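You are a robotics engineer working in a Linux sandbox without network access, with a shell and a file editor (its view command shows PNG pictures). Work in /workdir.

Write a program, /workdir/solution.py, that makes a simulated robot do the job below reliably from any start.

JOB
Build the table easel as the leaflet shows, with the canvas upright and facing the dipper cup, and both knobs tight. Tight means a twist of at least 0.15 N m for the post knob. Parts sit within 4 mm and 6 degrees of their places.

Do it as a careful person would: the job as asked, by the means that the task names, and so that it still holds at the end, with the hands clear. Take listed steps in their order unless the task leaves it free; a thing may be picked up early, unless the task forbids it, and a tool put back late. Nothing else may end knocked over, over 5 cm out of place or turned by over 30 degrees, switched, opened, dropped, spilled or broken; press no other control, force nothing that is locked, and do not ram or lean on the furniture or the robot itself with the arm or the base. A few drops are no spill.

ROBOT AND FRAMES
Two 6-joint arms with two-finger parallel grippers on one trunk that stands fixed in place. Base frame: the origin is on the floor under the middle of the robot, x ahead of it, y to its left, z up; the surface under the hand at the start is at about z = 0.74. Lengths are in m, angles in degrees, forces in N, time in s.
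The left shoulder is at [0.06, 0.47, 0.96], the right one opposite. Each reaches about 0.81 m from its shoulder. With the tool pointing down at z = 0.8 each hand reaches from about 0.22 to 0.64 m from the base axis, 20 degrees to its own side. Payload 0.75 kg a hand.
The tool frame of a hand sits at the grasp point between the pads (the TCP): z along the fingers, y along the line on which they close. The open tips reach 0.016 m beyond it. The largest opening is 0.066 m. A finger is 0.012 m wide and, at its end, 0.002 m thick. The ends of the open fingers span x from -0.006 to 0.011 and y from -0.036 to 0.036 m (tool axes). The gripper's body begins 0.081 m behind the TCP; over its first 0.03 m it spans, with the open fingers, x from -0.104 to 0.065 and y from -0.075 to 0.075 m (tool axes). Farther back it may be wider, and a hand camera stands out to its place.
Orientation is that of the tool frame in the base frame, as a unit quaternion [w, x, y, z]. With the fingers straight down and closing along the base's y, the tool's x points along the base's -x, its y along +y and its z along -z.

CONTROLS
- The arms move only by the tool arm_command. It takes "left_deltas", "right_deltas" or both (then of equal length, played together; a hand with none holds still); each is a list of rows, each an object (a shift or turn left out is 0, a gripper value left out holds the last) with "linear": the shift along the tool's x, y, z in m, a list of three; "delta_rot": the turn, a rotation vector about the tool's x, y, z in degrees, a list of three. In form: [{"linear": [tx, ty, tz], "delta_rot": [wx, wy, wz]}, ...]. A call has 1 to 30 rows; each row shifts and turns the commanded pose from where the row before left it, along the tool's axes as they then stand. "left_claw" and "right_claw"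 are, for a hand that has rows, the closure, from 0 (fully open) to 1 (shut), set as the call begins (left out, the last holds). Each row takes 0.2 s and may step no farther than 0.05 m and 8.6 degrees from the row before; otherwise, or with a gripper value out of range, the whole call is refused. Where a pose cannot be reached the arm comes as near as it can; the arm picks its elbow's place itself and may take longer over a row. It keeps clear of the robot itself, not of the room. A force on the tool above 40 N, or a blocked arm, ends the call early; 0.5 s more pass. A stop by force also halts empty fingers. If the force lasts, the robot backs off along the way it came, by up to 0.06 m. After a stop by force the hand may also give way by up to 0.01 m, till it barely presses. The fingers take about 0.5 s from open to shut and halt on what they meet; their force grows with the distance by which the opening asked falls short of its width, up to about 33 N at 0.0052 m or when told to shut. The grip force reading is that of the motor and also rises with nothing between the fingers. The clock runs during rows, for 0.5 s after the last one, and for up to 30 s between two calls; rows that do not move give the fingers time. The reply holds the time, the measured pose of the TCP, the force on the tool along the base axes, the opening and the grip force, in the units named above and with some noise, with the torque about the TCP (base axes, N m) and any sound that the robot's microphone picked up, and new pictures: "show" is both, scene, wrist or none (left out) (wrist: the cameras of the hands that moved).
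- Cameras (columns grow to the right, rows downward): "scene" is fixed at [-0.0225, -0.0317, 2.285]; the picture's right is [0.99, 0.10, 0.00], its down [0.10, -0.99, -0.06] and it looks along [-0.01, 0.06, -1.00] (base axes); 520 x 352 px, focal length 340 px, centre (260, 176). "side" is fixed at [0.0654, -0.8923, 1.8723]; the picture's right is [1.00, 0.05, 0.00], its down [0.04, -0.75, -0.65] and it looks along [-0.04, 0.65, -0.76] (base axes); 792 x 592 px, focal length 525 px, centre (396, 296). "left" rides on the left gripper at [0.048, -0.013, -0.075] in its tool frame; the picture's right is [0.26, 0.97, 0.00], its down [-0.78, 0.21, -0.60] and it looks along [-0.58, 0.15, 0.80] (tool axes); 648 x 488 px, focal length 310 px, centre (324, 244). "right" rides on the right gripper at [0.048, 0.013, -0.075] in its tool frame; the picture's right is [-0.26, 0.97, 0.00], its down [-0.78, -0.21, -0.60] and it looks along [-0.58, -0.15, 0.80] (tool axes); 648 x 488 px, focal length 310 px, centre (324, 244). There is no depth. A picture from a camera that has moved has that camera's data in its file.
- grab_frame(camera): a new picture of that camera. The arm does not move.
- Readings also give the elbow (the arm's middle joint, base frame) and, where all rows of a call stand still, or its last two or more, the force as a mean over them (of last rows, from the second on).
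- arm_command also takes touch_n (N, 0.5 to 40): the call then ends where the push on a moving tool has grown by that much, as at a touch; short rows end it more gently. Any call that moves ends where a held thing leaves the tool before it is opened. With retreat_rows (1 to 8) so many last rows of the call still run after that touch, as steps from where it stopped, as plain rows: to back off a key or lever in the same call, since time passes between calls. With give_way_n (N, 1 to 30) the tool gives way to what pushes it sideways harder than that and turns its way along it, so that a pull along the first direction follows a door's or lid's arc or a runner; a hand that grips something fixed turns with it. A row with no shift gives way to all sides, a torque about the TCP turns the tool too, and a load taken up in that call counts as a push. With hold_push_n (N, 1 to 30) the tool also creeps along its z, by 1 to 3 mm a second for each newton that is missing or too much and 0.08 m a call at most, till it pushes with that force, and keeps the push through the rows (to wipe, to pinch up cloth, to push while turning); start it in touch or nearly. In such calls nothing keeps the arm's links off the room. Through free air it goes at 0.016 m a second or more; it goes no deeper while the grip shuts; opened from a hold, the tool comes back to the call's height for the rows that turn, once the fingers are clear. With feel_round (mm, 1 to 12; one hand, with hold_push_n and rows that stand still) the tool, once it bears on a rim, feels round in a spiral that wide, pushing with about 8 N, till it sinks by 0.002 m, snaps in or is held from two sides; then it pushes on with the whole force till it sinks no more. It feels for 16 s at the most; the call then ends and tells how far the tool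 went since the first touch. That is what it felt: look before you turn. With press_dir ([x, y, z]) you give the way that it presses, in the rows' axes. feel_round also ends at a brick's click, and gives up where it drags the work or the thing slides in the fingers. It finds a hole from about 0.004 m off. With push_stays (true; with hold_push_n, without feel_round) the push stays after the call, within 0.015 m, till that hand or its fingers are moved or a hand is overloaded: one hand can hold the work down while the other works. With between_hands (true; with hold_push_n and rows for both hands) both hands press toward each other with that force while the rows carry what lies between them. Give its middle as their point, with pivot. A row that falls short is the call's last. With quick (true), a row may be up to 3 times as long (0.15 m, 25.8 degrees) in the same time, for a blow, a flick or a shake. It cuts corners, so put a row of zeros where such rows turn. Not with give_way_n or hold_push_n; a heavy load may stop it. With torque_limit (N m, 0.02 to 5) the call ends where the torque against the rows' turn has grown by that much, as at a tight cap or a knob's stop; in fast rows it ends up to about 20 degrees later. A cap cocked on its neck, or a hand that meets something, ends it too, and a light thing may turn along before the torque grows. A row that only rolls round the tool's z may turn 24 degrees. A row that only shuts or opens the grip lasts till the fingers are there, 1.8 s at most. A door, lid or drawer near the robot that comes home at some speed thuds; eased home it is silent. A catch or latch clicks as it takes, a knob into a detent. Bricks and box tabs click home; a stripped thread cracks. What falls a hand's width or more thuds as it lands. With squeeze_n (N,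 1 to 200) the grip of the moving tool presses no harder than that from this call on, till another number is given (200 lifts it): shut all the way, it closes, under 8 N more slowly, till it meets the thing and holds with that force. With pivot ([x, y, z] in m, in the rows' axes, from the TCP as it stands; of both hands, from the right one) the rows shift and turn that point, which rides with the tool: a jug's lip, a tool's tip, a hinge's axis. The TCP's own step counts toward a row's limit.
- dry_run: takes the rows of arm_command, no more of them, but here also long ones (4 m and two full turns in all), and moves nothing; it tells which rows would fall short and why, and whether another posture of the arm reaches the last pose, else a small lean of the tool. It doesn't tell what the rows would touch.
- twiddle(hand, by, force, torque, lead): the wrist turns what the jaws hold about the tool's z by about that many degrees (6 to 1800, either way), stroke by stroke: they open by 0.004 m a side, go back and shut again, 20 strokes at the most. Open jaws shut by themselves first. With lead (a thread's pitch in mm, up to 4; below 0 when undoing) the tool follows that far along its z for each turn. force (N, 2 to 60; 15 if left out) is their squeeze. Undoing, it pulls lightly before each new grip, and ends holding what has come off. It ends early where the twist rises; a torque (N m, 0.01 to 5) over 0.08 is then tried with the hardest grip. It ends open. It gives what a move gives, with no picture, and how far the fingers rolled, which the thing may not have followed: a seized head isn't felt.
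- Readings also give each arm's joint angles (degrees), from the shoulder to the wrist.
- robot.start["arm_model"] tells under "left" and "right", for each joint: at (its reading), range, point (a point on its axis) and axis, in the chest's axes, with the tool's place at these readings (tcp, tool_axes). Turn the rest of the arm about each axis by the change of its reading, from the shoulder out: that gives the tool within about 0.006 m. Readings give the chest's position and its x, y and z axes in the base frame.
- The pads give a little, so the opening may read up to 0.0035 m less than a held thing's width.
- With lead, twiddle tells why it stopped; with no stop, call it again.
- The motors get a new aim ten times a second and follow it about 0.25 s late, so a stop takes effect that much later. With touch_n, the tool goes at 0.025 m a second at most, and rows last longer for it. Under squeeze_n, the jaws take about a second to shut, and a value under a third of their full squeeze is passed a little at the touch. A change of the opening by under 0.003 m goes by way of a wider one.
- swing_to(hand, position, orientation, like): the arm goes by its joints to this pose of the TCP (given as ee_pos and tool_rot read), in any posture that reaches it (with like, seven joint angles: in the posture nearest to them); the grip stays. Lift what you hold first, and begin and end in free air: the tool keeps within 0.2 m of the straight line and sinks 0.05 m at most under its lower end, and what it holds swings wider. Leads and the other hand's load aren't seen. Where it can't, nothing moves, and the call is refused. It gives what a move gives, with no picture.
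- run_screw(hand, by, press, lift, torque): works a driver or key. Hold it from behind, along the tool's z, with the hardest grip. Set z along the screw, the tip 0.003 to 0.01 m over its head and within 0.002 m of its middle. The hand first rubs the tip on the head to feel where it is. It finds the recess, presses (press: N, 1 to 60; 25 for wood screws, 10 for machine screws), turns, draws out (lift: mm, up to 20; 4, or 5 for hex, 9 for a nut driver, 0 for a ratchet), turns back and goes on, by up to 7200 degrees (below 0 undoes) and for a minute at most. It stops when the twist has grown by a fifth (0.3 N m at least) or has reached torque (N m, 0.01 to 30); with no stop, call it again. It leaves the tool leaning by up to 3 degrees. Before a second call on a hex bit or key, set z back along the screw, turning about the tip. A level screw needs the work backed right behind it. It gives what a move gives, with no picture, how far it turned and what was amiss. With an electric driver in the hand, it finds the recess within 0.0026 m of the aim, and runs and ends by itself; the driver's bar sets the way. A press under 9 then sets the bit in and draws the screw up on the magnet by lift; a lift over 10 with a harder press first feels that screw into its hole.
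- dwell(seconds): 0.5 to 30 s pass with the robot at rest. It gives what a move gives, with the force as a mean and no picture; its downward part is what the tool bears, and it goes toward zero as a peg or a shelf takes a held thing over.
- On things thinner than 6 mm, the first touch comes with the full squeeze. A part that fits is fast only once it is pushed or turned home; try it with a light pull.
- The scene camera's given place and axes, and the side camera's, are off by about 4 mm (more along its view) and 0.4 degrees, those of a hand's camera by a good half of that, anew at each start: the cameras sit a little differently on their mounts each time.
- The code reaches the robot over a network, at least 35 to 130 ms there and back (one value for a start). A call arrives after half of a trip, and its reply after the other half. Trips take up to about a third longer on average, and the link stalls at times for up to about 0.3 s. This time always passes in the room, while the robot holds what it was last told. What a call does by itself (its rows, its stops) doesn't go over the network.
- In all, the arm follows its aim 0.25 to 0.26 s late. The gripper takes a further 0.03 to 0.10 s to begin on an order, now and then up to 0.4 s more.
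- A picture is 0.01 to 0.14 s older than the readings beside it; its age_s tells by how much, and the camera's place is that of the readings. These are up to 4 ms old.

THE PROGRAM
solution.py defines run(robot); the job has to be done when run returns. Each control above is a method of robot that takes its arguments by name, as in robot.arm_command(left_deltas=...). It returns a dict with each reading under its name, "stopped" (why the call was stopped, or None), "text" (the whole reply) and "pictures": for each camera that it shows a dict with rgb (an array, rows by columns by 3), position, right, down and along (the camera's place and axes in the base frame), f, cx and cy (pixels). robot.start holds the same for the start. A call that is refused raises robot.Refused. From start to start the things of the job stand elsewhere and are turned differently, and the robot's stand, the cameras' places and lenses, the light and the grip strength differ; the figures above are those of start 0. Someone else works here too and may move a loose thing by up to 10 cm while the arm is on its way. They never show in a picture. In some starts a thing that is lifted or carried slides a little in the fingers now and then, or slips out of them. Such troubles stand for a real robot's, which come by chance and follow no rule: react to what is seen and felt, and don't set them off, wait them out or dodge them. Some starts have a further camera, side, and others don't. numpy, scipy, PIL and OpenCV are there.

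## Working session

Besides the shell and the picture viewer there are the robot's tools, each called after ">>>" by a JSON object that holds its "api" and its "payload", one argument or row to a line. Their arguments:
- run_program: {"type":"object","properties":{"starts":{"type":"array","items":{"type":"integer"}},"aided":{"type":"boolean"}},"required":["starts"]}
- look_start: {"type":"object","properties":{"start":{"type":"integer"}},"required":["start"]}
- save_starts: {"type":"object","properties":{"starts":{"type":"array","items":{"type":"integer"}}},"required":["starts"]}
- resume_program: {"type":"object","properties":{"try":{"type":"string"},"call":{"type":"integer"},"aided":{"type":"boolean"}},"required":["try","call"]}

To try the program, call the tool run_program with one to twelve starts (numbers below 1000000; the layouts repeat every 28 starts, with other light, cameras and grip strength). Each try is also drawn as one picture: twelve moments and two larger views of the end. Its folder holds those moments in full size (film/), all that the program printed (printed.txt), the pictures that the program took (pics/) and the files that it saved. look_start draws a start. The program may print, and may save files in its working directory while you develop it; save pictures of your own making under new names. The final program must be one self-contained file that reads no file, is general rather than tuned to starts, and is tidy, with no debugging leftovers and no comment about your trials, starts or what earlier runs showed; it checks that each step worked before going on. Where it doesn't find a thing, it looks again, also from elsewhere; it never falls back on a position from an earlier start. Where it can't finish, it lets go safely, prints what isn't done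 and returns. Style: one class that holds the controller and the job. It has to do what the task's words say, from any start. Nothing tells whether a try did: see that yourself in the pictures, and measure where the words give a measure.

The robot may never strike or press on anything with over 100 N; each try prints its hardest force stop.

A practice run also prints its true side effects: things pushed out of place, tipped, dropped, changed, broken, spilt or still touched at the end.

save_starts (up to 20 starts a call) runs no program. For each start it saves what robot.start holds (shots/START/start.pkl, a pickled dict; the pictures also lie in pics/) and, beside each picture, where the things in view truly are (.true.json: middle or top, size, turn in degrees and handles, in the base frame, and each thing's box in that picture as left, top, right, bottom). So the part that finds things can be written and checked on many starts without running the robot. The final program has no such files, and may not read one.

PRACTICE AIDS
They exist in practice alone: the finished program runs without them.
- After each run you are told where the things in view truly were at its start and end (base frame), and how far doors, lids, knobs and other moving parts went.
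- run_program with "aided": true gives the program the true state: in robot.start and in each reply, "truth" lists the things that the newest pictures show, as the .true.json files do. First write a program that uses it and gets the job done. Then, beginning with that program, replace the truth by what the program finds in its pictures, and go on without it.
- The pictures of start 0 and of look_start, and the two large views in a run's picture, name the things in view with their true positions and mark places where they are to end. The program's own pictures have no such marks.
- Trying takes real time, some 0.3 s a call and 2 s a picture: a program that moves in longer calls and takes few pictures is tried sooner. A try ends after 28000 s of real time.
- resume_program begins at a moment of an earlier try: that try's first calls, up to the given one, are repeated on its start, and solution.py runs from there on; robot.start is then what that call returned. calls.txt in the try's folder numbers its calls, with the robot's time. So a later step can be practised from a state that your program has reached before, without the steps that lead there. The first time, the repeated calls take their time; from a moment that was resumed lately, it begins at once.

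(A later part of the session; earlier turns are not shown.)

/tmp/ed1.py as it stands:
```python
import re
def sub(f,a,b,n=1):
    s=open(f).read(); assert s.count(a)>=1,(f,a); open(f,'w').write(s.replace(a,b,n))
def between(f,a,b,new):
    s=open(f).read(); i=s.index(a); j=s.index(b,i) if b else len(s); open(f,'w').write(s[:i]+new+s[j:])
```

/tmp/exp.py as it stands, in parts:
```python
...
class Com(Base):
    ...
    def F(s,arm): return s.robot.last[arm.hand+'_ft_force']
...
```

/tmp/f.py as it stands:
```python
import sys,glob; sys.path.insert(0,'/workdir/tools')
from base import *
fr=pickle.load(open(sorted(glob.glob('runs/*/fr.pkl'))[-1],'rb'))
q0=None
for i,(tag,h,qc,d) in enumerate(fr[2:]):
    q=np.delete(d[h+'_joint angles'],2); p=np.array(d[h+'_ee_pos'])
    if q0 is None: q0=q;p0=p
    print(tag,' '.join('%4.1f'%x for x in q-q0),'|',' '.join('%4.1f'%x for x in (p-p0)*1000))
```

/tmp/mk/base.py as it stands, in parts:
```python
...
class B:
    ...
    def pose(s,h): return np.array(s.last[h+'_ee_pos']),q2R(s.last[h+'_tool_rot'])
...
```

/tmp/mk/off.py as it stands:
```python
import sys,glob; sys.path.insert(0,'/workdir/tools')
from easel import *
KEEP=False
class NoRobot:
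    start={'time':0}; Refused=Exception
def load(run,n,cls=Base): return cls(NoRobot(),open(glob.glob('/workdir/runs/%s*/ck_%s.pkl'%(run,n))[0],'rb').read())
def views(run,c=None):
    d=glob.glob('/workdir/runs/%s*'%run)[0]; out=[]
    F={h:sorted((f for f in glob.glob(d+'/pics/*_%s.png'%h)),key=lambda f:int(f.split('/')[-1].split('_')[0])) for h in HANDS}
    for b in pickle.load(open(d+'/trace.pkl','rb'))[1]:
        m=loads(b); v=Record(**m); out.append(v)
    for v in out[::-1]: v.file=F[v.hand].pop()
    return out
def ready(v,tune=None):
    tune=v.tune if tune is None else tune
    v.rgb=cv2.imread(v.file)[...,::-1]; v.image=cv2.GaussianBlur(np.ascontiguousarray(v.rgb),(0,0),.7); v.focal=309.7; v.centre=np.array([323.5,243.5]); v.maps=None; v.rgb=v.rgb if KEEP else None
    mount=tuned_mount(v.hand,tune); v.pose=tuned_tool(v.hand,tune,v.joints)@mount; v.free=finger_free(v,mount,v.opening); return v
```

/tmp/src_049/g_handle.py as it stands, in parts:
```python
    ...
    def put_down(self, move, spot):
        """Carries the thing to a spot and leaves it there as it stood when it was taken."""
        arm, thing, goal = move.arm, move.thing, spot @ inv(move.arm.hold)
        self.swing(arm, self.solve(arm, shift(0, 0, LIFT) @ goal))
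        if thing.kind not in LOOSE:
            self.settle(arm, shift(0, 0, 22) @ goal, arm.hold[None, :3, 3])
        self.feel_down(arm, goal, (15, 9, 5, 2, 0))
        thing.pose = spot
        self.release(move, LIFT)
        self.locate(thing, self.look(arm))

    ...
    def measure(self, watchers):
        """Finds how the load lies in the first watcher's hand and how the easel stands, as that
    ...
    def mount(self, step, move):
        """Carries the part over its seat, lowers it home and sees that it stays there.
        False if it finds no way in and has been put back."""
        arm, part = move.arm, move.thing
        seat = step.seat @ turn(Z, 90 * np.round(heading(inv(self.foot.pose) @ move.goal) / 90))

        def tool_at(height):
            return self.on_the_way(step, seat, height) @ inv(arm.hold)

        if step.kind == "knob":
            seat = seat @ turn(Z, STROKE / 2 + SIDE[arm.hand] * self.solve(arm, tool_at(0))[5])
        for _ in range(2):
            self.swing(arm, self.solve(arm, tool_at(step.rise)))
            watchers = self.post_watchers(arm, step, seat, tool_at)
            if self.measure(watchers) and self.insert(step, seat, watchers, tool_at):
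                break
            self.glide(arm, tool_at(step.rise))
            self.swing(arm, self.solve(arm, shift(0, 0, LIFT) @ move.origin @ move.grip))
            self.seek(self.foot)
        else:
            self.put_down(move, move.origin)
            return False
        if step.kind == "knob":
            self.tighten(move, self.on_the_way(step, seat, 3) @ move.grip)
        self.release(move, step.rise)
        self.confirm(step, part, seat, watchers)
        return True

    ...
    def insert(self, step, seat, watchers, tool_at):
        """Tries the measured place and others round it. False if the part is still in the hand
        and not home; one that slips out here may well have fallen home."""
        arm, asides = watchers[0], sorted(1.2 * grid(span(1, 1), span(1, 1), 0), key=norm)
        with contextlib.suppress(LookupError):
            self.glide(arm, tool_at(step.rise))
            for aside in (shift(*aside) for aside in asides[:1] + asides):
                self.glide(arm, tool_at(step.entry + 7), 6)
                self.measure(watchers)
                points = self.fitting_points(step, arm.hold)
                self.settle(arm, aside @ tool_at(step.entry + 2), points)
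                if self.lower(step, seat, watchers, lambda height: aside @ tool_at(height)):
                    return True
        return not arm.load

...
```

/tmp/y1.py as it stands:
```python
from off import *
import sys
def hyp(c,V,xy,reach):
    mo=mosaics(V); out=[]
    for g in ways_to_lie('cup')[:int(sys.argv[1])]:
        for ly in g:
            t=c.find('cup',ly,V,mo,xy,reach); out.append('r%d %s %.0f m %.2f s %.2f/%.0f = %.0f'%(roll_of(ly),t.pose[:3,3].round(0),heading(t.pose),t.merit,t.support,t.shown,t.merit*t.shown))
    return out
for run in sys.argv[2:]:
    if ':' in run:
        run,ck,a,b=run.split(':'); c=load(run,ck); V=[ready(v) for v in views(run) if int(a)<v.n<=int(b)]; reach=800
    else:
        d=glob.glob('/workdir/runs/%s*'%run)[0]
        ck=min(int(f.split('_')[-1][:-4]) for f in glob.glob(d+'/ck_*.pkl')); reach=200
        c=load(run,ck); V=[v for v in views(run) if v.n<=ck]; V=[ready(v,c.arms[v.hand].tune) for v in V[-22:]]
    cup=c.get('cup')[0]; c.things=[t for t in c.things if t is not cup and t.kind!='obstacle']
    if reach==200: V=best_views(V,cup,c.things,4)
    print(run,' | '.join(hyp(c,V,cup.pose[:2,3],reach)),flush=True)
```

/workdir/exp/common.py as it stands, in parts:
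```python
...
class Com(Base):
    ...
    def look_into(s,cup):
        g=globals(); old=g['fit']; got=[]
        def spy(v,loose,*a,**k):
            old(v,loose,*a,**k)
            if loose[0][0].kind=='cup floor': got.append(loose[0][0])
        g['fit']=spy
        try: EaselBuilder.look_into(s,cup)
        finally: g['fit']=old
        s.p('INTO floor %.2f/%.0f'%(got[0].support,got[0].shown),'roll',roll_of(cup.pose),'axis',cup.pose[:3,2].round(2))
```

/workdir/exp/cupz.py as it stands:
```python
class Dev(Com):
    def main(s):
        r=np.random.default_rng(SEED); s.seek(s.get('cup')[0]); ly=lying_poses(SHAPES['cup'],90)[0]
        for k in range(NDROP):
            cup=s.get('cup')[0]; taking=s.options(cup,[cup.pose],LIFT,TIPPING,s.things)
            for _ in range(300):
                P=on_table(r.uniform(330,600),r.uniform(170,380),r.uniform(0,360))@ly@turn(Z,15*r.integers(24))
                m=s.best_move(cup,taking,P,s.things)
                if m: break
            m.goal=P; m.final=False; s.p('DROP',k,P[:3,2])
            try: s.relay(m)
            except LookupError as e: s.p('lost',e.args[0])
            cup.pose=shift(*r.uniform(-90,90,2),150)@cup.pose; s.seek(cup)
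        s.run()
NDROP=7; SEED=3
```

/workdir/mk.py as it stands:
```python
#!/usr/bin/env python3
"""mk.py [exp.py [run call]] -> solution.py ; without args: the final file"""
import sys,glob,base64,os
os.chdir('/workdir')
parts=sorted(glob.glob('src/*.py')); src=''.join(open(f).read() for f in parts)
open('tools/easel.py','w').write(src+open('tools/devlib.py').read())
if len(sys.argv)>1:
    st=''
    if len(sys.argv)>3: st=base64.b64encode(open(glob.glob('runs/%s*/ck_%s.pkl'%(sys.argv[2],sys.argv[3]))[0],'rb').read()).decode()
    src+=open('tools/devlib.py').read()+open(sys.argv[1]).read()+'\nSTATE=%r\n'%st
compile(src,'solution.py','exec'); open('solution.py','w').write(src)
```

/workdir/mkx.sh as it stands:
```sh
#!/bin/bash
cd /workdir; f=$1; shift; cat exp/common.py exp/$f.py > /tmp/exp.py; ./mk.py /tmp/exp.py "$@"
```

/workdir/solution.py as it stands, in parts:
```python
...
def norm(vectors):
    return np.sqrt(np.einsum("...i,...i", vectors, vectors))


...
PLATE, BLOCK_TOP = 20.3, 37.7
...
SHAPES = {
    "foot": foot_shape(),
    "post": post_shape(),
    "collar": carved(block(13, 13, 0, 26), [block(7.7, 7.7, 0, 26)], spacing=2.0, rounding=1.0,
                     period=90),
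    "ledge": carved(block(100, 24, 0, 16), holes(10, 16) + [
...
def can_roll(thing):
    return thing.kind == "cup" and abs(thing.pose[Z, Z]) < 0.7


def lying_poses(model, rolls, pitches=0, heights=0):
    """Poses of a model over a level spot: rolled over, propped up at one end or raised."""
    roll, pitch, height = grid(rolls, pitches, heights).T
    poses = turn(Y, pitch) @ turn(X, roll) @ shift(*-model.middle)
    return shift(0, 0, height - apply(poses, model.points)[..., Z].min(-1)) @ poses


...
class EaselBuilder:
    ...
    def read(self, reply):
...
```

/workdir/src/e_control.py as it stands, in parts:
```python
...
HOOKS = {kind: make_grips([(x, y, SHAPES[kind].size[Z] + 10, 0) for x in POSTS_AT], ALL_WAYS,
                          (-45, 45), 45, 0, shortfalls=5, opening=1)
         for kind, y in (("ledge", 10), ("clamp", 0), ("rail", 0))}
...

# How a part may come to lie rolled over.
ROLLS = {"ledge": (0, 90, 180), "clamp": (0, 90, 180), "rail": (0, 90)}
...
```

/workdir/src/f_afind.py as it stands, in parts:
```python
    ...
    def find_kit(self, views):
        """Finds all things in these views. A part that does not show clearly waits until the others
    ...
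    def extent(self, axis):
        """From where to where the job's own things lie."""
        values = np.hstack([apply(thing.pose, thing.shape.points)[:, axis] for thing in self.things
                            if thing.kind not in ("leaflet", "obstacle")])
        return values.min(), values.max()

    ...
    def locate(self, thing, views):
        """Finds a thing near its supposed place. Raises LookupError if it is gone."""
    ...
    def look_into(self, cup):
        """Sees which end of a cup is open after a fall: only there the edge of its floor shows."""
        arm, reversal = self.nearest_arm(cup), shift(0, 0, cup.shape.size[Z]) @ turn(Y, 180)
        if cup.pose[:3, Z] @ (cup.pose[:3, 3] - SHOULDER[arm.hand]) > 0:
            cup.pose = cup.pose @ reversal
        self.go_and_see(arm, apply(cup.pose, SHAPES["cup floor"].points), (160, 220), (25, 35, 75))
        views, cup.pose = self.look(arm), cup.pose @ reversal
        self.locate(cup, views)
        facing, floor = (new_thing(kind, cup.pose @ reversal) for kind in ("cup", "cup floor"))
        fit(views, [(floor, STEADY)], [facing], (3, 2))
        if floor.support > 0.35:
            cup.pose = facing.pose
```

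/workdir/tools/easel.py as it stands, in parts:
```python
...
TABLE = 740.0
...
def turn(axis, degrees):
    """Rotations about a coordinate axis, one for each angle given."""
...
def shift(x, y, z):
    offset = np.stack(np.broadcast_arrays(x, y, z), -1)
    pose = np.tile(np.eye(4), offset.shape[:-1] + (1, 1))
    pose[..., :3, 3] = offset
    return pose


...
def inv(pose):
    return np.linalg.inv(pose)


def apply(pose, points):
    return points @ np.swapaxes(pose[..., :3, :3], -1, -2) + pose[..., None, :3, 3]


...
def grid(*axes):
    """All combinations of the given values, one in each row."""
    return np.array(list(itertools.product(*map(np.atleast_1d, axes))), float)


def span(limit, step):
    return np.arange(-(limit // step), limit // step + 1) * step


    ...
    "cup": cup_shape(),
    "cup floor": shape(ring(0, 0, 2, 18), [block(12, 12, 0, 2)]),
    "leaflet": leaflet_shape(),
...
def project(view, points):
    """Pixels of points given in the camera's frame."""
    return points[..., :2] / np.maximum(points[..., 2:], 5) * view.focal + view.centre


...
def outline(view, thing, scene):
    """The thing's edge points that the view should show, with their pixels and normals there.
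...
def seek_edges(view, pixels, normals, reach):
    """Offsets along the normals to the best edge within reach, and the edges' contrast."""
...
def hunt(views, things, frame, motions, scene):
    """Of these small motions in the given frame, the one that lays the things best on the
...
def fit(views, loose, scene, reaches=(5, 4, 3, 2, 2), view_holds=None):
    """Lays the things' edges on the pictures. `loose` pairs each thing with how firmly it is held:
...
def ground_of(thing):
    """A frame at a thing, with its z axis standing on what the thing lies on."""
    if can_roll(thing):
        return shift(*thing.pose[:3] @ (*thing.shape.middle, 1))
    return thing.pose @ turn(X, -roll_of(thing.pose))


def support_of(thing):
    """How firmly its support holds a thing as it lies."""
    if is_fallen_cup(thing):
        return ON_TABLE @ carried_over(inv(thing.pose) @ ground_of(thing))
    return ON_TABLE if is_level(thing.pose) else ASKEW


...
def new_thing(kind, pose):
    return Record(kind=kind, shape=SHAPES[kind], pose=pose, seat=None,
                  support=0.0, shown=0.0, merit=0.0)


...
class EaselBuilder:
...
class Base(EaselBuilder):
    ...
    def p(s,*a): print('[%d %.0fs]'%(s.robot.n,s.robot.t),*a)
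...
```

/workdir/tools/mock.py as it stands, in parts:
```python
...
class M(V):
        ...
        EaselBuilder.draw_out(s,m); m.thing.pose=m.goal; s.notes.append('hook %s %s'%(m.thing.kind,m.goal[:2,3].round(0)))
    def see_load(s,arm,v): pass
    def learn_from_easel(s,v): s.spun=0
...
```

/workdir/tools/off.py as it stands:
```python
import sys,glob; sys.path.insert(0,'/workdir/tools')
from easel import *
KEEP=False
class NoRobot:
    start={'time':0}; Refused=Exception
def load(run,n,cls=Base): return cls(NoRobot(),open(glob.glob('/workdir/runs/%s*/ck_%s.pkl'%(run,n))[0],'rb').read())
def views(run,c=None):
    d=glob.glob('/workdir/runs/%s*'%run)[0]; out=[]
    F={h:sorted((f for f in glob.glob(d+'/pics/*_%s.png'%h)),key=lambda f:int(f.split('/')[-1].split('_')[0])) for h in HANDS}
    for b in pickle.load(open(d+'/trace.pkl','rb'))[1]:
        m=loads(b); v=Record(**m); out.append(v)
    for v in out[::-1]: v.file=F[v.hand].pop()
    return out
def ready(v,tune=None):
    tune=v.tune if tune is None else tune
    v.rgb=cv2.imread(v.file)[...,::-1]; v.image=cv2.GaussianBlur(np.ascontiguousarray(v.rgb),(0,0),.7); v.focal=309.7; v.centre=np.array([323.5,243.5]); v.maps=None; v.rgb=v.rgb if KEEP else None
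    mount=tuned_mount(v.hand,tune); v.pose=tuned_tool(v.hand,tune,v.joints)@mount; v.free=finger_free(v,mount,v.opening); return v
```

View /workdir/view/b.png

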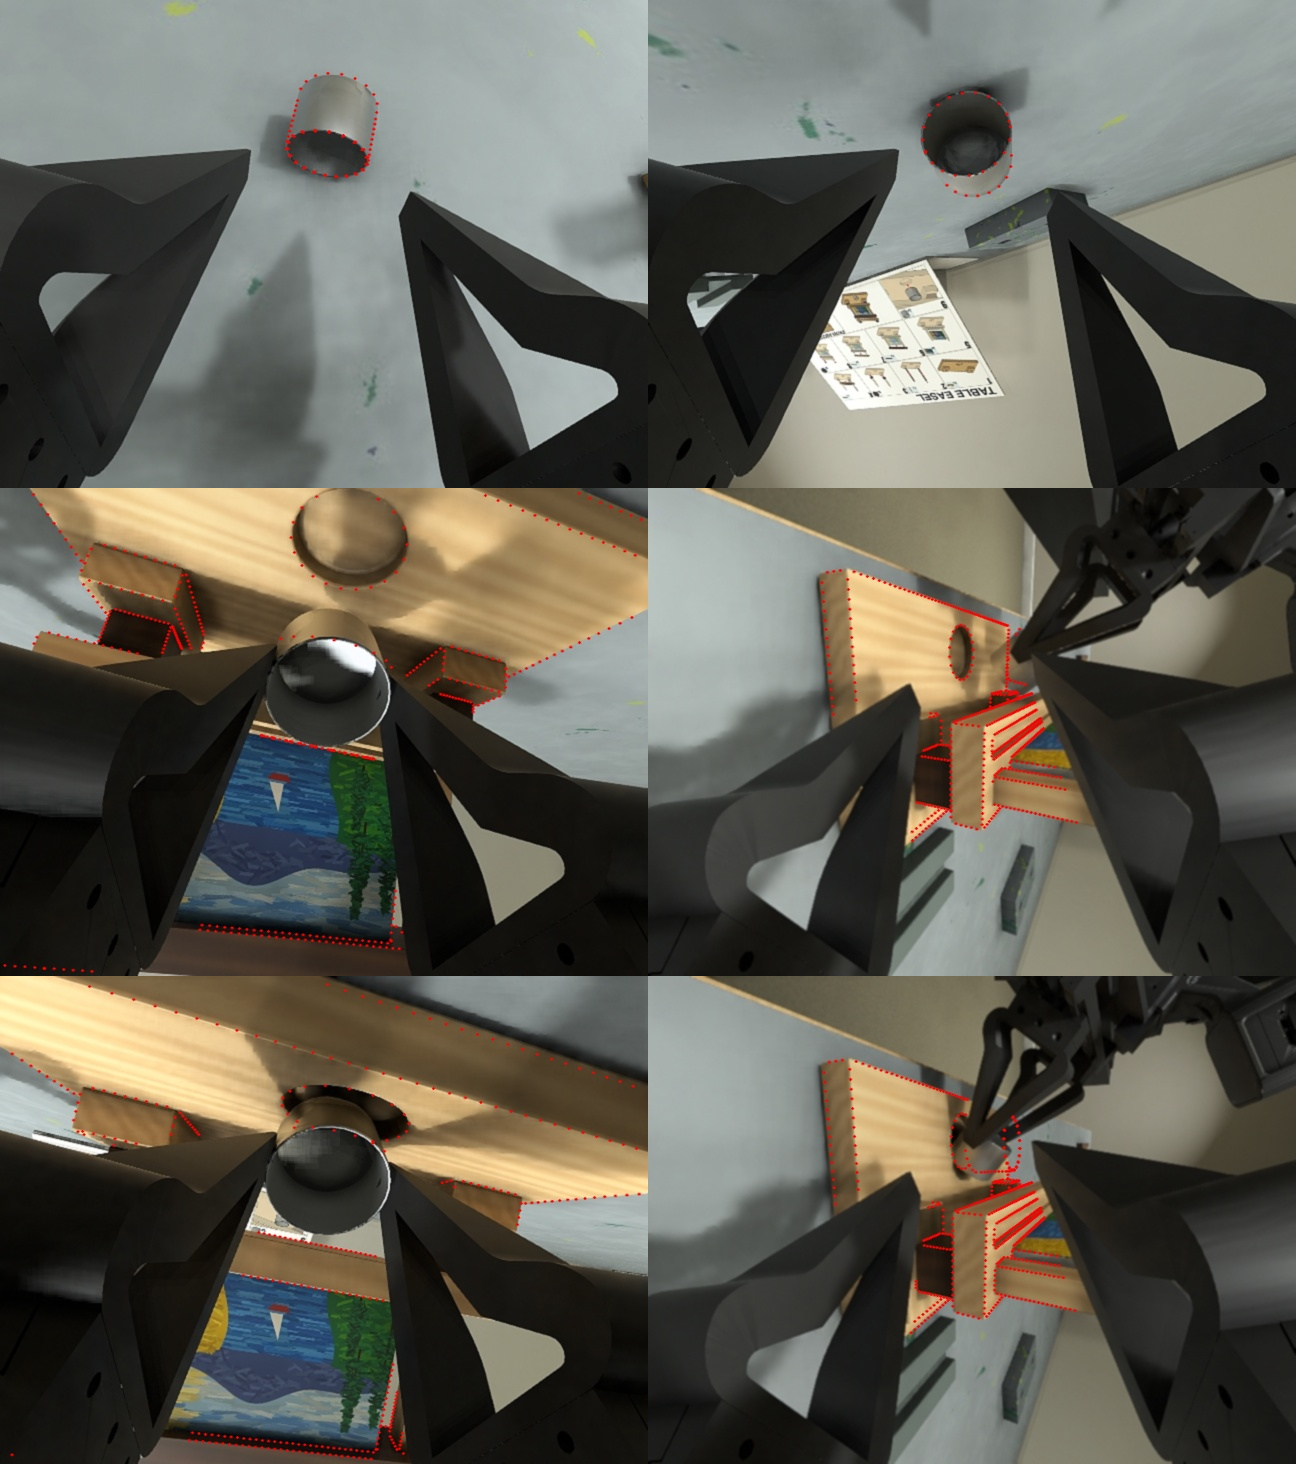

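```bash
cd /workdir && python3 - <<'EOF'
import glob,re,collections,numpy as np
S=collections.defaultdict(list); F=[]
for f in sorted(glob.glob('runs/04[0-9]_start*/log.txt')):
    last=None; prev=''
    for l in open(f):
        if '  hold ' in l:
            m=re.findall(r'(\w+) (\d\.\d\d)/(\d+)',prev)[-1]; last=(m[0],float(m[1]),int(m[2])); S[m[0]].append(last[1:])
        if 'LOWER' in l and 'False' in l: F.append((f.split('/')[1],last))
        prev=l
for k,v in S.items():
    v=np.array(v); print(k,len(v),'sup pct',np.percentile(v[:,0],[0,1,5,25,50]).round(2),'shown',np.percentile(v[:,1],[0,50]))
print(len(glob.glob('runs/04[0-9]_start*/log.txt')),F)
EOF
cat > /tmp/y9.py <<'EOF'
from off import *
import re
tiles=[]
for run in ('050','051','052','053','054'):
    run+='_start274'; V={v.n:v for v in views(run)}
    for l in open('runs/%s/log.txt'%run):
        if 'INTO' not in l: continue
        n=int(re.match(r'\[(\d+)',l).group(1)); v=ready(V[n])
        cup=[new_thing(k,p) for k,p in v.things if k=='cup'][0]; R=shift(0,0,28)@turn(Y,180); cup.pose=cup.pose@R
        cup.pose=hunt([v],[cup],ground_of(cup),grid(span(9,1),span(9,1),0,0,0,0),[])@cup.pose; fit([v],[(cup,support_of(cup))],[],(4,3,2,2)); cup.pose=cup.pose@R
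        fl=new_thing('cup floor',cup.pose); o=outline(v,fl,[cup])
        if not len(o.pixels): continue
        off_,con=seek_edges(v,o.pixels,o.normals,2)
        px=project(v,apply(inv(v.pose)@cup.pose,np.array([[0,0,14.]])))[0]
        M=np.array([[1.6,0,100-1.6*px[0]],[0,1.6,100-1.6*px[1]]]); im=cv2.warpAffine(v.image[...,::-1].copy(),M,(200,200),flags=cv2.INTER_CUBIC)
        cv2.putText(im,l.split('floor')[1][:5]+' %.3f'%np.median(con),(0,15),0,.5,(0,255,255)); tiles.append(im)
tiles+=[0*im]*(-len(tiles)%7)
cv2.imwrite('view/b.png',np.vstack([np.hstack(tiles[i:i+7]) for i in range(0,len(tiles),7)]))
EOF
./py /tmp/y9.py
```

```text
post 491 sup pct [0.41 0.66 0.71 0.81 0.84] shown [16. 45.]
collar 488 sup pct [0.6  0.74 0.78 0.84 0.86] shown [56. 86.]
ledge 247 sup pct [0.78 0.8  0.82 0.85 0.87] shown [137. 218.]
canvas 245 sup pct [0.61 0.67 0.76 0.84 0.88] shown [27. 47.]
clamp 251 sup pct [0.73 0.78 0.82 0.86 0.89] shown [55. 91.]
rail 263 sup pct [0.64 0.67 0.71 0.86 0.91] shown [55. 86.]
knob 476 sup pct [0.62 0.74 0.76 0.81 0.84] shown [45. 57.]
cup 228 sup pct [0.55 0.62 0.68 0.75 0.79] shown [27. 45.]
84 [('040_start147', ('clamp', 0.91, 93)), ('040_start148', ('collar', 0.9, 96)), ('040_start148', ('knob', 0.84, 66)), ('040_start149', ('clamp', 0.84, 94)), ('040_start149', ('rail', 0.86, 93)), ('040_start149', ('rail', 0.91, 92)), ('041_start163', ('canvas', 0.83, 61)), ('041_start166', ('rail', 0.89, 84)), ('041_start173', ('rail', 0.89, 82)), ('041_start173', ('knob', 0.79, 60)), ('042_start183', ('rail', 0.91, 82)), ('042_start184', ('rail', 0.95, 99)), ('042_start186', ('canvas', 0.82, 59)), ('042_start186', ('clamp', 0.77, 105)), ('042_start189', ('rail', 0.86, 98)), ('043_start207', ('ledge', 0.87, 235)), ('043_start217', ('knob', 0.82, 49)), ('043_start219',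 ('post', 0.85, 46)), ('043_start230', ('canvas', 0.9, 37)), ('044_start225', ('rail', 0.92, 85)), ('044_start228', ('clamp', 0.82, 108)), ('044_start228', ('clamp', 0.78, 101)), ('044_start228', ('rail', 0.78, 95)), ('044_start229', ('knob', 0.78, 50)), ('044_start232', ('clamp', 0.88, 97)), ('044_start232', ('rail', 0.81, 91)), ('044_start233', ('rail', 0.91, 109)), ('044_start233', ('rail', 0.86, 103)), ('044_start234', ('knob', 0.86, 62)), ('045_start235', ('rail', 0.92, 86)), ('045_start241', ('ledge', 0.86, 201)), ('045_start244', ('rail', 0.91, 78)), ('045_start244', ('knob', 0.84, 55)), ('049_start247', ('rail', 0.96, 79)), ('049_start248', ('canvas', 0.81, 62)), ('049_start258', ('rail', 0.86, 83)), ('049_start268', ('knob', 0.76, 53)), ('049_start272', ('post', 0.92, 48)), ('049_start420', ('clamp', 0.92, 117))]
```

View /workdir/view/b.png

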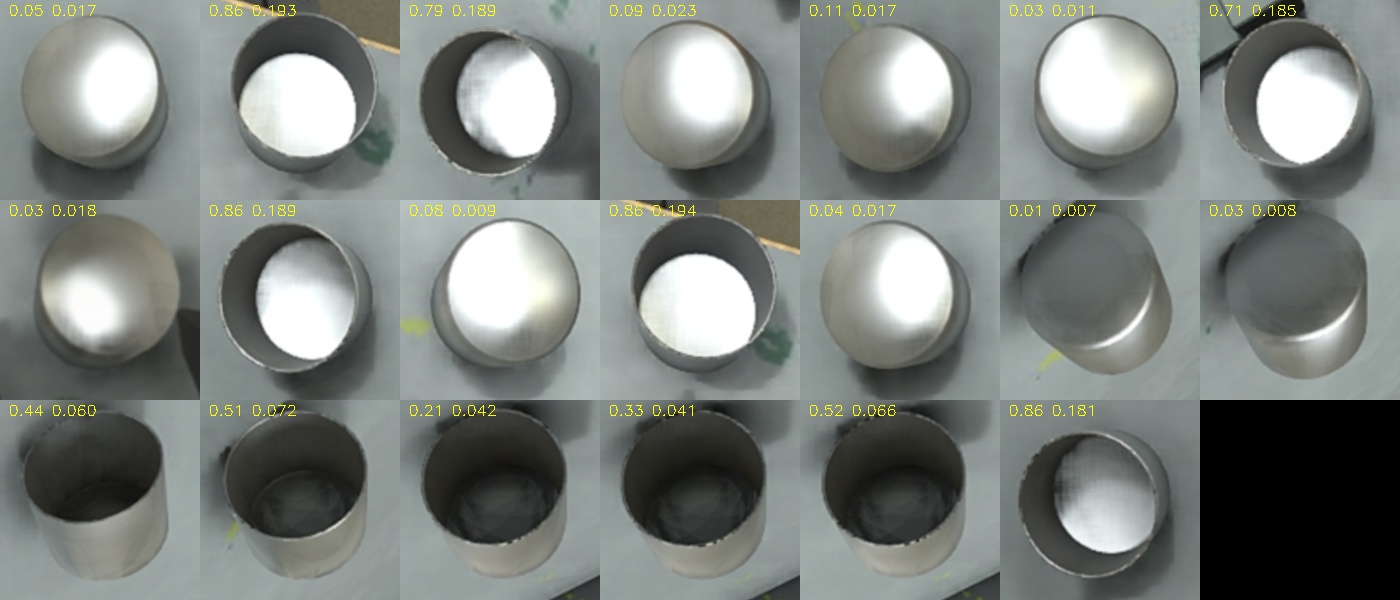

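```bash
cd /workdir && cat > /tmp/e6.py <<'EOF'
exec(open('/tmp/ed1.py').read())
sub('src/f_afind.py','''        """Sees which end of a cup is open after a fall: only there the edge of its floor shows."""
''','''        """Sees which end of a cup is open after a fall: only there the edge of its floor shows,
        though faintly if it lies on its side."""
''')
sub('src/f_afind.py','''if floor.support > 0.35:''','''if floor.support > (0.11 if can_roll(cup) else 0.35):''')
sub('src/g_handle.py','''        """Tries the measured place and others round it. False if the part is still in the hand
        and not home; one that slips out here may well have fallen home."""
''','''        """Tries the measured place and others round it, as long as the part shows well in the hand.
        False if it is still there and not home; one that slips out may well have fallen home."""
''')
sub('src/g_handle.py','''                self.measure(watchers)
                points =''','''                self.measure(watchers)
                if arm.load.support < 0.38:
                    break
                points =''')
sub('src/g_handle.py','''"""Carries the thing to a spot and leaves it there as it stood when it was taken."""''','''"""Carries the thing to a spot, leaves it there and sees that it stays."""''')
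EOF
python3 /tmp/e6.py; ./mk.py; cp /tmp/solution_046.py solution.py; awk 'length>100{print FILENAME": "FNR}' src/*.py
cat > /tmp/y10.py <<'EOF'
from off import *
import re
for d in sorted(glob.glob('/workdir/runs/%s_start*'%sys.argv[1])):
    run=d.split('/')[-1]
    try:
        old=[l for l in open(d+'/log.txt') if 'find ' in l][:11]
        ck=min(int(f.split('_')[-1][:-4]) for f in glob.glob(d+'/ck_*.pkl'))
        c=load(run,ck); V=[v for v in views(run) if v.n<=ck]; V=[ready(v,c.arms[v.hand].tune) for v in V[-22:]]
    except Exception as e: print(run,'skip',e); continue
    T=list(c.things); out=[]
    try: c.find_kit(V)
    except Exception as e: out.append(repr(e)[:60])
    for t in c.things:
        if t.kind=='obstacle': continue
        e=min(norm((t.pose-o.pose)[:3,3]) for o in T if o.kind==t.kind)
        if e>2: out.append('%s moved %.0f'%(t.kind,e))
    g=lambda L,k:' '.join('%.2f'%t.merit for t in L if t.kind==k)
    print(run,'cup',g(T,'cup'),'>',g(c.things,'cup'),'knob',g(T,'knob'),'>',g(c.things,'knob'),'leaf',g(T,'leaflet'),'>',g(c.things,'leaflet'),out,flush=True)
EOF
export OMP_NUM_THREADS=1; (timeout 500 ./py /tmp/y10.py '04[93]' & timeout 500 ./py /tmp/y10.py '04[45]'; wait) | sort
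```

```text
043_start195 cup 0.62 > 0.65 knob 0.50 0.55 > 0.54 0.53 leaf 0.25 > 0.22 ['leaflet moved 2']
043_start207 cup 0.69 > 0.73 knob 0.44 0.46 > 0.45 0.45 leaf 0.24 > 0.25 ['leaflet moved 5']
043_start208 cup 0.65 > 0.65 knob 0.63 0.59 > 0.64 0.61 leaf 0.15 > 0.23 []
043_start213 cup 0.64 > 0.66 knob 0.57 0.54 > 0.59 0.52 leaf 0.22 > 0.28 []
043_start215 cup 0.77 > 0.78 knob 0.62 0.28 > 0.61 0.34 leaf 0.28 > 0.26 []
043_start216 cup 0.65 > 0.61 knob 0.55 0.55 > 0.58 0.53 leaf 0.31 > 0.28 []
043_start217 cup 0.68 > 0.66 knob 0.46 0.52 > 0.50 0.53 leaf 0.22 > 0.16 []
043_start218 cup 0.65 > 0.59 knob 0.55 0.50 > 0.56 0.52 leaf 0.27 > 0.29 []
043_start219 cup 0.59 > 0.55 knob 0.38 0.23 > 0.42 0.31 leaf 0.26 > 0.25 ['post moved 2']
043_start220 cup 0.75 > 0.75 knob 0.59 0.57 > 0.47 0.44 leaf 0.25 > 0.22 []
043_start221 cup 0.69 > 0.70 knob 0.62 0.58 > 0.59 0.59 leaf 0.29 > 0.30 ['collar moved 3']
043_start230 cup 0.75 > 0.77 knob 0.52 0.47 > 0.47 0.41 leaf 0.26 > 0.25 ['leaflet moved 3']
044_start224 cup 0.69 > 0.66 knob 0.55 0.60 > 0.56 0.59 leaf 0.24 > 0.39 ['leaflet moved 5']
044_start225 cup 0.64 > 0.67 knob 0.53 0.55 > 0.56 0.55 leaf 0.27 > 0.32 []
044_start226 cup 0.67 > 0.70 knob 0.58 0.53 > 0.57 0.56 leaf 0.24 > 0.20 []
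044_start227 cup 0.61 > 0.62 knob 0.49 0.37 > 0.38 0.43 leaf 0.28 > 0.28 []
044_start228 cup 0.71 > 0.70 knob 0.44 0.42 > 0.42 0.41 leaf 0.27 > 0.19 ['leaflet moved 4']
044_start229 cup 0.63 > 0.70 knob 0.56 0.46 > 0.56 0.46 leaf 0.32 > 0.19 []
044_start231 cup 0.58 > 0.57 knob 0.48 0.32 > 0.48 0.28 leaf 0.19 > 0.19 []
044_start232 cup 0.63 > 0.64 knob 0.54 0.48 > 0.53 0.50 leaf 0.28 > 0.26 []
044_start233 cup 0.64 > 0.66 knob 0.59 0.57 > 0.58 0.58 leaf 0.24 > 0.25 []
044_start234 cup 0.66 > 0.70 knob 0.58 0.42 > 0.62 0.55 leaf 0.21 > 0.25 ['leaflet moved 3']
049_start247 cup 0.67 > 0.63 knob 0.61 0.54 > 0.59 0.55 leaf 0.28 > 0.18 []
049_start248 cup 0.74 > 0.72 knob 0.53 0.46 > 0.53 0.40 leaf 0.22 > 0.22 []
049_start249 cup 0.58 > 0.60 knob 0.52 0.46 > 0.53 0.47 leaf 0.26 > 0.23 []
049_start251 cup 0.60 > 0.64 knob 0.44 0.47 > 0.57 0.53 leaf 0.11 > 0.26 ['leaflet moved 7']
049_start252 cup 0.59 > 0.61 knob 0.42 0.43 > 0.46 0.38 leaf 0.23 > 0.36 ['leaflet moved 9']
049_start255 cup 0.75 > 0.74 knob 0.59 0.58 > 0.59 0.60 leaf 0.32 > 0.33 []
049_start258 cup 0.65 > 0.64 knob 0.48 0.37 > 0.49 0.36 leaf 0.28 > 0.29 []
049_start261 cup 0.68 > 0.66 knob 0.45 0.45 > 0.59 0.58 leaf 0.21 > 0.18 ['leaflet moved 6']
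049_start268 cup 0.70 > 0.69 knob 0.61 0.60 > 0.60 0.59 leaf 0.29 > 0.34 []
049_start272 cup 0.68 > 0.68 knob 0.57 0.59 > 0.56 0.60 leaf 0.34 > 0.38 []
049_start274 cup 0.61 > 0.53 knob 0.53 0.50 > 0.53 0.49 leaf 0.21 > 0.22 []
Traceback (most recent call last):
  File "/tmp/y10.py", line 14, in <module>
    if t.kind=='obstacle': continue
       ^^^^^^
AttributeError: 'NoneType' object has no attribute 'kind'
```

```bash
cd /workdir && ./mk.py && diff /tmp/solution_046.py solution.py; python3 -m pyflakes solution.py 2>&1 | head; cp /tmp/solution_046.py solution.py; timeout 200 ./vm 3 11 17 24
```

```text
341,346c341,348
< def round_shape(bore, *drums):
<     """Cylinders (radius, z0, z1), the widest first and with a bore in its top."""
<     radius, _, height = drums[0]
<     edges = ring(0, 0, height, radius) + ring(0, 0, height, bore)
<     cores = []
<     for r, z0, z1 in drums:
---
> def round_shape(edges, solids, radius, height):
>     bounds = [block(radius * a, radius * b, 0, height) for a, b in ((1, .4), (.75, .75), (.4, 1))]
>     return shape(edges, bounds, solids, period=15)
> 
> 
> def knob_shape():
>     edges, cores = ring(0, 0, 16, 12.75) + ring(0, 0, 16, 3.45), []
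>     for r, z0, z1 in ((12.75, 4.7, 16), (8, 0, 4.7)):
349,350c351,360
<     bounds = [block(radius * a, radius * b, 0, height) for a, b in ((1, .4), (.75, .75), (.4, 1))]
<     return shape(edges, bounds, cores, period=15)
---
>     return round_shape(edges, cores, 12.75, 16)
> 
> 
> def cup_shape():
>     """Hollow, so that its floor shows from the open end alone."""
>     rings = ring(0, 0, 28, 19) + ring(0, 0, 28, 18.2) + ring(0, 0, 2, 18) + ring(0, 0, 0, 19)
>     circle = 18.35 * turn(Z, np.arange(0, 360, 1.5))[:, :2, X]
>     wall = [block(0.28, 0.28, 0, 28, x, y) for x, y in circle]
>     floor = [block(x, y, 0, 2) for x, y in circle[1:60]]
>     return round_shape(rings + flanks(19, 0, 28), wall + floor, 19, 28)
375,376c385,387
<     "knob": round_shape(3.45, (12.75, 4.7, 16), (8, 0, 4.7)),
<     "cup": round_shape(18.2, (19, 0, 28)),
---
>     "knob": knob_shape(),
>     "cup": cup_shape(),
>     "cup floor": shape(ring(0, 0, 2, 18), [block(12, 12, 0, 2)]),
666c677,678
<     points, along = apply(lying, model.points), model.along @ lying[:3, :3].T
---
>     along = model.along @ lying[:3, :3].T
>     points = apply(lying, model.points) + model.bulge[:, None] * np.cross(along, (0, 0, 1))
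669c681
<     level = (abs(along[:, 2]) < 0.3) & (shown > 0.6) & ~model.facing.any(1) & (model.bulge == 0)
---
>     level = (abs(along[:, 2]) < 0.8) & ((shown > 0.6) | (model.bulge != 0)) & ~model.facing.any(1)
710a723,730
> def is_fallen_cup(thing):
>     return thing.kind == "cup" and thing.pose[Z, Z] < 0.7
> 
> 
> def can_roll(thing):
>     return thing.kind == "cup" and abs(thing.pose[Z, Z]) < 0.7
> 
> 
718,720c738,749
< def support_at(pose):
<     """How firmly its support holds a thing at this pose."""
<     return ON_TABLE if is_level(pose) else ASKEW
---
> def ground_of(thing):
>     """A frame at a thing, with its z axis standing on what the thing lies on."""
>     if can_roll(thing):
>         return shift(*thing.pose[:3] @ (*thing.shape.middle, 1))
>     return thing.pose @ turn(X, -roll_of(thing.pose))
> 
> 
> def support_of(thing):
>     """How firmly its support holds a thing as it lies."""
>     if is_fallen_cup(thing):
>         return ON_TABLE @ carried_over(inv(thing.pose) @ ground_of(thing))
>     return ON_TABLE if is_level(thing.pose) else ASKEW
823a853
> TIPPING = make_grips([(0, 0, 9, 0), (0, 0, 19, 0)], ALL_WAYS, span(135, 15), 0, 38)
870a901,902
>     if kind == "cup":
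>         return [[np.eye(4)], lying_poses(SHAPES[kind], 90)]
956a989,991
>     def nearest_arm(self, thing):
>         return min(self.free_arms(), key=lambda arm: SIDE[arm.hand] * thing.pose[Y, 3])
> 
1364c1399,1400
<             if pose[X, 3] < PLATFORM_FRONT + 7 or gap_to(new_thing(kind, pose), self.things) < -3:
---
>             rough = new_thing(kind, pose)
>             if pose[X, 3] < PLATFORM_FRONT + 7 or gap_to(rough, self.things) < -3:
1366,1372c1402
<             if kind == "leaflet":
<                 slides = grid(span(100, 3), 0, 0, 0, 0, 0)
<                 leaflet = new_thing(kind, pose)
<                 nearest = best_views(views, leaflet, self.things, 4)
<                 pose = hunt(nearest, [leaflet], pose, slides, self.things) @ pose
<             for flip in TWO_WAYS[:1 + (kind == "ledge")]:
<                 thing = new_thing(kind, pose @ turn(Z, flip))
---
>             for thing in (new_thing(kind, alike) for alike in self.lookalikes(rough, views)):
1375c1405
<                 fit(best_views(views, thing, scene), [(thing, support_at(pose))], scene,
---
>                 fit(best_views(views, thing, scene), [(thing, support_of(thing))], scene,
1382a1413,1423
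>     def lookalikes(self, thing, views):
>         """The poses to try for a rough match, where the mosaics do not tell one from another."""
>         if thing.kind == "leaflet":
>             motions = grid(span(100, 3), 0, 0, 0, 0, 0)
>         elif can_roll(thing):
>             motions = grid(span(14, 2), span(14, 2), 0, 0, 0, span(90, 6))
>         else:
>             return thing.pose @ turn(Z, TWO_WAYS[:1 + (thing.kind == "ledge")])
>         nearest = best_views(views, thing, self.things, 4)
>         return [hunt(nearest, [thing], ground_of(thing), motions, self.things) @ thing.pose]
> 
1413c1454,1455
<         yaws = {15: 0, 90: span(24, 3)}.get(thing.shape.period, span(10, 1))
---
>         period = 90 if can_roll(thing) else thing.shape.period
>         yaws = {15: 0, 90: span(24, 3)}.get(period, span(10, 1))
1415c1457
<         plane = before if held else before @ turn(X, -roll_of(before))
---
>         plane = before if held else ground_of(thing)
1418c1460
<         fit(views, [(thing, support_at(before))], self.things, (4, 3, 2, 2))
---
>         fit(views, [(thing, support_of(thing))], self.things, (4, 3, 2, 2))
1440,1442c1482,1483
<                 nearest = min(self.free_arms(), key=lambda arm: SIDE[arm.hand] * y)
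<                 views += self.look_down_at(nearest, grid((x - 40, x + 40), (y - 40, y + 40)),
<                                            max(320, top - TABLE + 150))
---
>                 spots, distance = grid((x - 40, x + 40), (y - 40, y + 40)), top - TABLE + 150
>                 views += self.look_down_at(self.nearest_arm(lost), spots, max(320, distance))
1449c1490,1493
<                     return self.things.append(self.fence())
---
>                     self.things.append(self.fence())
>                     if kind == "cup" and lost.pose[Z, 3] > TABLE + 8:
>                         self.look_into(found)
>                     return
1451a1496,1509
>     def look_into(self, cup):
>         """Sees which end of a cup is open after a fall: only there the edge of its floor shows,
>         though faintly if it lies on its side."""
>         arm, reversal = self.nearest_arm(cup), shift(0, 0, cup.shape.size[Z]) @ turn(Y, 180)
>         if cup.pose[:3, Z] @ (cup.pose[:3, 3] - SHOULDER[arm.hand]) > 0:
>             cup.pose = cup.pose @ reversal
>         self.go_and_see(arm, apply(cup.pose, SHAPES["cup floor"].points), (160, 220), (25, 35, 75))
>         views, cup.pose = self.look(arm), cup.pose @ reversal
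>         self.locate(cup, views)
>         facing, floor = (new_thing(kind, cup.pose @ reversal) for kind in ("cup", "cup floor"))
>         fit(views, [(floor, STEADY)], [facing], (3, 2))
>         if floor.support > (0.11 if can_roll(cup) else 0.35):
>             cup.pose = facing.pose
> 
1515c1573
<         grips = AWKWARD_GRIPS[part.kind]
---
>         grips = TIPPING if is_fallen_cup(part) else AWKWARD_GRIPS[part.kind]
1534c1592,1593
<         """Poses on the table with room round the part, the handier ones mostly first."""
---
>         """Poses on the table with room round the part, the handier ones mostly first. A fallen cup
>         may also be left on its side."""
1540a1600,1602
>             if is_fallen_cup(part):
>                 lyings = self.random.choice(lying_poses(part.shape, (0, 90, -90)), len(some))
>                 poses = poses @ lyings @ turn(Z, self.random.choice(ALL_WAYS, len(some)))
1555c1617
<                 later = self.best_move(part, onward, spot, future, few=True)
---
>                 later = self.best_move(part, onward, spot, future, few=is_level(spot))
1762c1824
<         """Carries the thing to a spot and leaves it there as it stood when it was taken."""
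---
>         """Carries the thing to a spot, leaves it there and sees that it stays."""
1952,1953c2014,2015
<         """Tries the measured place and others round it. False if the part is still in the hand
<         and not home; one that slips out here may well have fallen home."""
---
>         """Tries the measured place and others round it, as long as the part shows well in the hand.
>         False if it is still there and not home; one that slips out may well have fallen home."""
1959a2022,2023
>                 if arm.load.support < 0.38:
>                     break
2019a2084
>                 print(f"A knob is tight: {greatest:.2f} N m after {total / 360:.1f} turns.")
2060c2125
<                     if roll_of(part.pose):
---
>                     if part.kind in HOOKS and roll_of(part.pose):
2130c2195
<             print(f"Stopped: {trouble}.")
---
>             print("Stopped:", *trouble.args[:1])
python3.13: No module named pyflakes
3 FAIL RuntimeError('post') ['post'] ['persist'] 612 calls 1331 s seek routes 79 tries 869 cpu 16
11 FAIL RuntimeError('post') ['post'] ['persist'] 616 calls 1338 s seek hook rail [ 257. -297.] cruise 20 [20. 20.] post routes 82 tries 1813 cpu 54
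17 FAIL RuntimeError('post') ['post'] ['persist'] 627 calls 1370 s seek routes 79 tries 1775 cpu 24
24 FAIL RuntimeError('post') ['post'] ['persist'] 507 calls 1106 s seek routes 81 tries 292 cpu 34
```

```bash
cd /workdir && sed -i 's/    def see_load(s,arm,v): pass/    def see_load(s,arm,v): arm.load.support=1/' tools/mock.py && cat > /tmp/e7.py <<'EOF'
exec(open('/tmp/ed1.py').read())
sub('src/e_control.py','''        return [[np.eye(4)], lying_poses(SHAPES[kind], 90)]
''','''        return [lying_poses(SHAPES[kind], roll, 0, z) for roll, z in grid((0, 90), (0, PLATE))]
''')
sub('src/i_job.py','part.kind in HOOKS and roll_of','part.kind in ROLLS and roll_of')
sub('src/e_control.py','# How a part may come to lie rolled over.','# How a bar may come to lie rolled over.')
EOF
python3 /tmp/e7.py; ./mk.py; cp /tmp/solution_046.py solution.py
export OMP_NUM_THREADS=1; (./py /tmp/y1.py 4 049_start274:814:814:827 049_start274:814:814:850 049_start247:736:736:753 &  timeout 200 ./vm 3 11 ; wait)
```

```text
049_start274 r0 [485. 410. 740.] 17 m 0.07 s 0.36/98 = 7 | r0 [308.  39. 760.] 9 m 0.19 s 0.62/40 = 8 | r90 [504. 403. 759.] -76 m 0.24 s 0.64/88 = 21 | r90 [340. 104. 779.] 88 m 0.46 s 0.89/38 = 17
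049_start274 r0 [583. 660. 740.] 12 m 0.07 s 0.48/39 = 3 | r0 [571. 639. 760.] 12 m 0.08 s 0.47/41 = 3 | r90 [476. 397. 759.] 103 m 0.25 s 0.69/154 = 39 | r90 [ 233. -337.  779.] -1 m 0.11 s 0.47/50 = 6
049_start247 r0 [560.  97. 740.] 12 m 0.49 s 0.90/164 = 81 | r0 [301.  13. 760.] 11 m 0.16 s 0.52/107 = 18 | r90 [543. 102. 758.] 75 m 0.17 s 0.59/100 = 17 | r90 [ 474. -153.  779.] 91 m 0.15 s 0.56/47 = 7
A knob is tight: 0.23 N m after 6.1 turns.
A knob is tight: 0.23 N m after 6.1 turns.
A knob is tight: 0.23 N m after 6.1 turns.
A knob is tight: 0.23 N m after 6.1 turns.
3 ok 666 calls 1550 s cruise 12 [20. 10.] cup routes 61 tries 1016 cpu 29
11 ok 690 calls 1602 s seek hook rail [ 257. -297.] routes 62 tries 976 cpu 48
```

```bash
cd /workdir && cat > /tmp/e8.py <<'EOF'
exec(open('/tmp/ed1.py').read())
sub('src/e_control.py','''        return [lying_poses(SHAPES[kind], roll, 0, z) for roll, z in grid((0, 90), (0, PLATE))]
''','''        return [[np.eye(4)], lying_poses(SHAPES[kind], 90), [shift(0, 0, PLATE)]]
''')
sub('src/f_afind.py','''                    if kind == "cup" and lost.pose[Z, 3] > TABLE + 8:
                        self.look_into(found)
                    return
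''','''                    if kind != "cup" or lost.pose[Z, 3] < TABLE + 8 or self.look_into(found):
                        return
                    self.things = list(known)
''')
sub('src/f_afind.py','''        though faintly if it lies on its side."""''','''        though faintly if it lies on its side. False if no cup shows from close by."""''')
sub('src/f_afind.py','''        self.locate(cup, views)
        facing,''','''        try:
            self.locate(cup, views)
        except LookupError:
            return False
        facing,''')
sub('src/f_afind.py','''            cup.pose = facing.pose
''','''            cup.pose = facing.pose
        return True
''')
sub('src/i_job.py','''print("Stopped:", *trouble.args[:1])''','''print(f"Stopped: {trouble}.")''')
EOF
python3 /tmp/e8.py; awk 'length>100{print FILENAME": "FNR}' src/*.py; sed -i 's/^NDROP=.*/NDROP=2; SEED=5/' exp/cupz.py; ./mkx.sh cupz 049_start274 814
```

```text
(no output)
```

>>> {"api": "resume_program", "payload": {
  "try": "049_start274",
  "call": 814,
  "aided": true
}}

```text
start 274: the program ran to its end; ended at 1383 s after 17 calls; force stops 0; side effects: none; picture: runs/055_start274/film.png
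truly, at the start (base frame, m): easel foot middle [0.475, 0.129, 0.759], turned 179.0 degrees; easel post middle [0.691, 0.274, 0.851], turned -80.0 degrees; square collar middle [0.572, 0.342, 0.753], turned -49.0 degrees; easel post middle [0.704, 0.205, 0.851], turned -80.0 degrees; square collar middle [0.605, 0.257, 0.753], turned -124.0 degrees; grooved ledge middle [0.405, 0.371, 0.748], turned -83.0 degrees; landscape canvas middle [0.478, -0.051, 0.791], turned -92.0 degrees; clamp bar middle [0.392, -0.097, 0.748], turned -96.0 degrees; head rail middle [0.297, -0.162, 0.746], turned -81.0 degrees; dipper cup middle [0.314, 0.304, 0.754], turned -69.0 degrees; post knob middle [0.665, 0.088, 0.748], turned -171.0 degrees; post knob middle [0.626, -0.061, 0.748], turned -141.0 degrees; canvas rest middle [0.478, -0.051, 0.748], turned -92.0 degrees; post holder middle [0.698, 0.239, 0.753], turned -80.0 degrees; long frame moulding middle [0.47, 0.691, 0.751], turned -2.0 degrees
truly, at the end (base frame, m): easel foot middle [0.347, 0.007, 0.759], turned -92.0 degrees; easel post middle [0.367, -0.074, 0.855], turned 177.0 degrees; square collar middle [0.371, 0.086, 0.791], turned -2.0 degrees; easel post middle [0.371, 0.086, 0.855], turned 177.0 degrees; square collar middle [0.366, -0.074, 0.791], turned -92.0 degrees; grooved ledge middle [0.359, 0.006, 0.812], turned -92.0 degrees; landscape canvas middle [0.369, 0.006, 0.86], turned -91.0 degrees; clamp bar middle [0.369, 0.006, 0.909], turned -92.0 degrees; head rail middle [0.369, 0.007, 0.942], turned -91.0 degrees; dipper cup middle [0.28, 0.233, 0.754], turned -63.0 degrees; post knob middle [0.371, 0.086, 0.956], turned -125.0 degrees; post knob middle [0.367, -0.074, 0.956], turned 34.0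 degrees; canvas rest middle [0.478, -0.051, 0.748], turned -92.0 degrees; post holder middle [0.695, 0.241, 0.753], turned -80.0 degrees
Traceback (most recent call last):
```

```bash
cd /workdir; ./lg 055 274 | grep -v "CK \|settled\|  foot \|  at \|  grip\|dropped" | head -70
```

```text
[827 1373s] find cup [281. 230. 740.] 15 m 0.73 s 0.96/139 err 3/3 
[829 1377s]   locate cup [ 0.2  1.2  0.3 -4.2] sup 0.85/29 err 28/7
[829 1377s] INTO floor 0.86/12 roll -0.0 axis [-0.  0.  1.]
[829 1377s] find cup [277. 222. 759.] 152 m 0.13 s 0.47/131 err 22/5 roll 90 pitch -0
[829 1377s] find cup [288. 238. 760.] 13 m 0.38 s 0.72/141 err 22/1 
[831 1383s]   locate cup [ 0.  0. -0.  0.] sup 0.34/29 err 49/1
    truth dipper cup [0.28, 0.233, 0.754] -63.0 0 [0.74, 0.768] 
IndexError: list index out of range
real 23 s cpu 7
```

```bash
cd /workdir && python3 - <<'EOF'
exec(open('/tmp/ed1.py').read())
sub('exp/common.py','try: EaselBuilder.look_into(s,cup)','try: r=EaselBuilder.look_into(s,cup)')
sub('exp/common.py',"        s.p('INTO floor","        if got: s.p('INTO floor")
open('exp/common.py','a').write('        return r\n')
EOF
./mkx.sh cupz 049_start274 814
```

```text
(no output)
```

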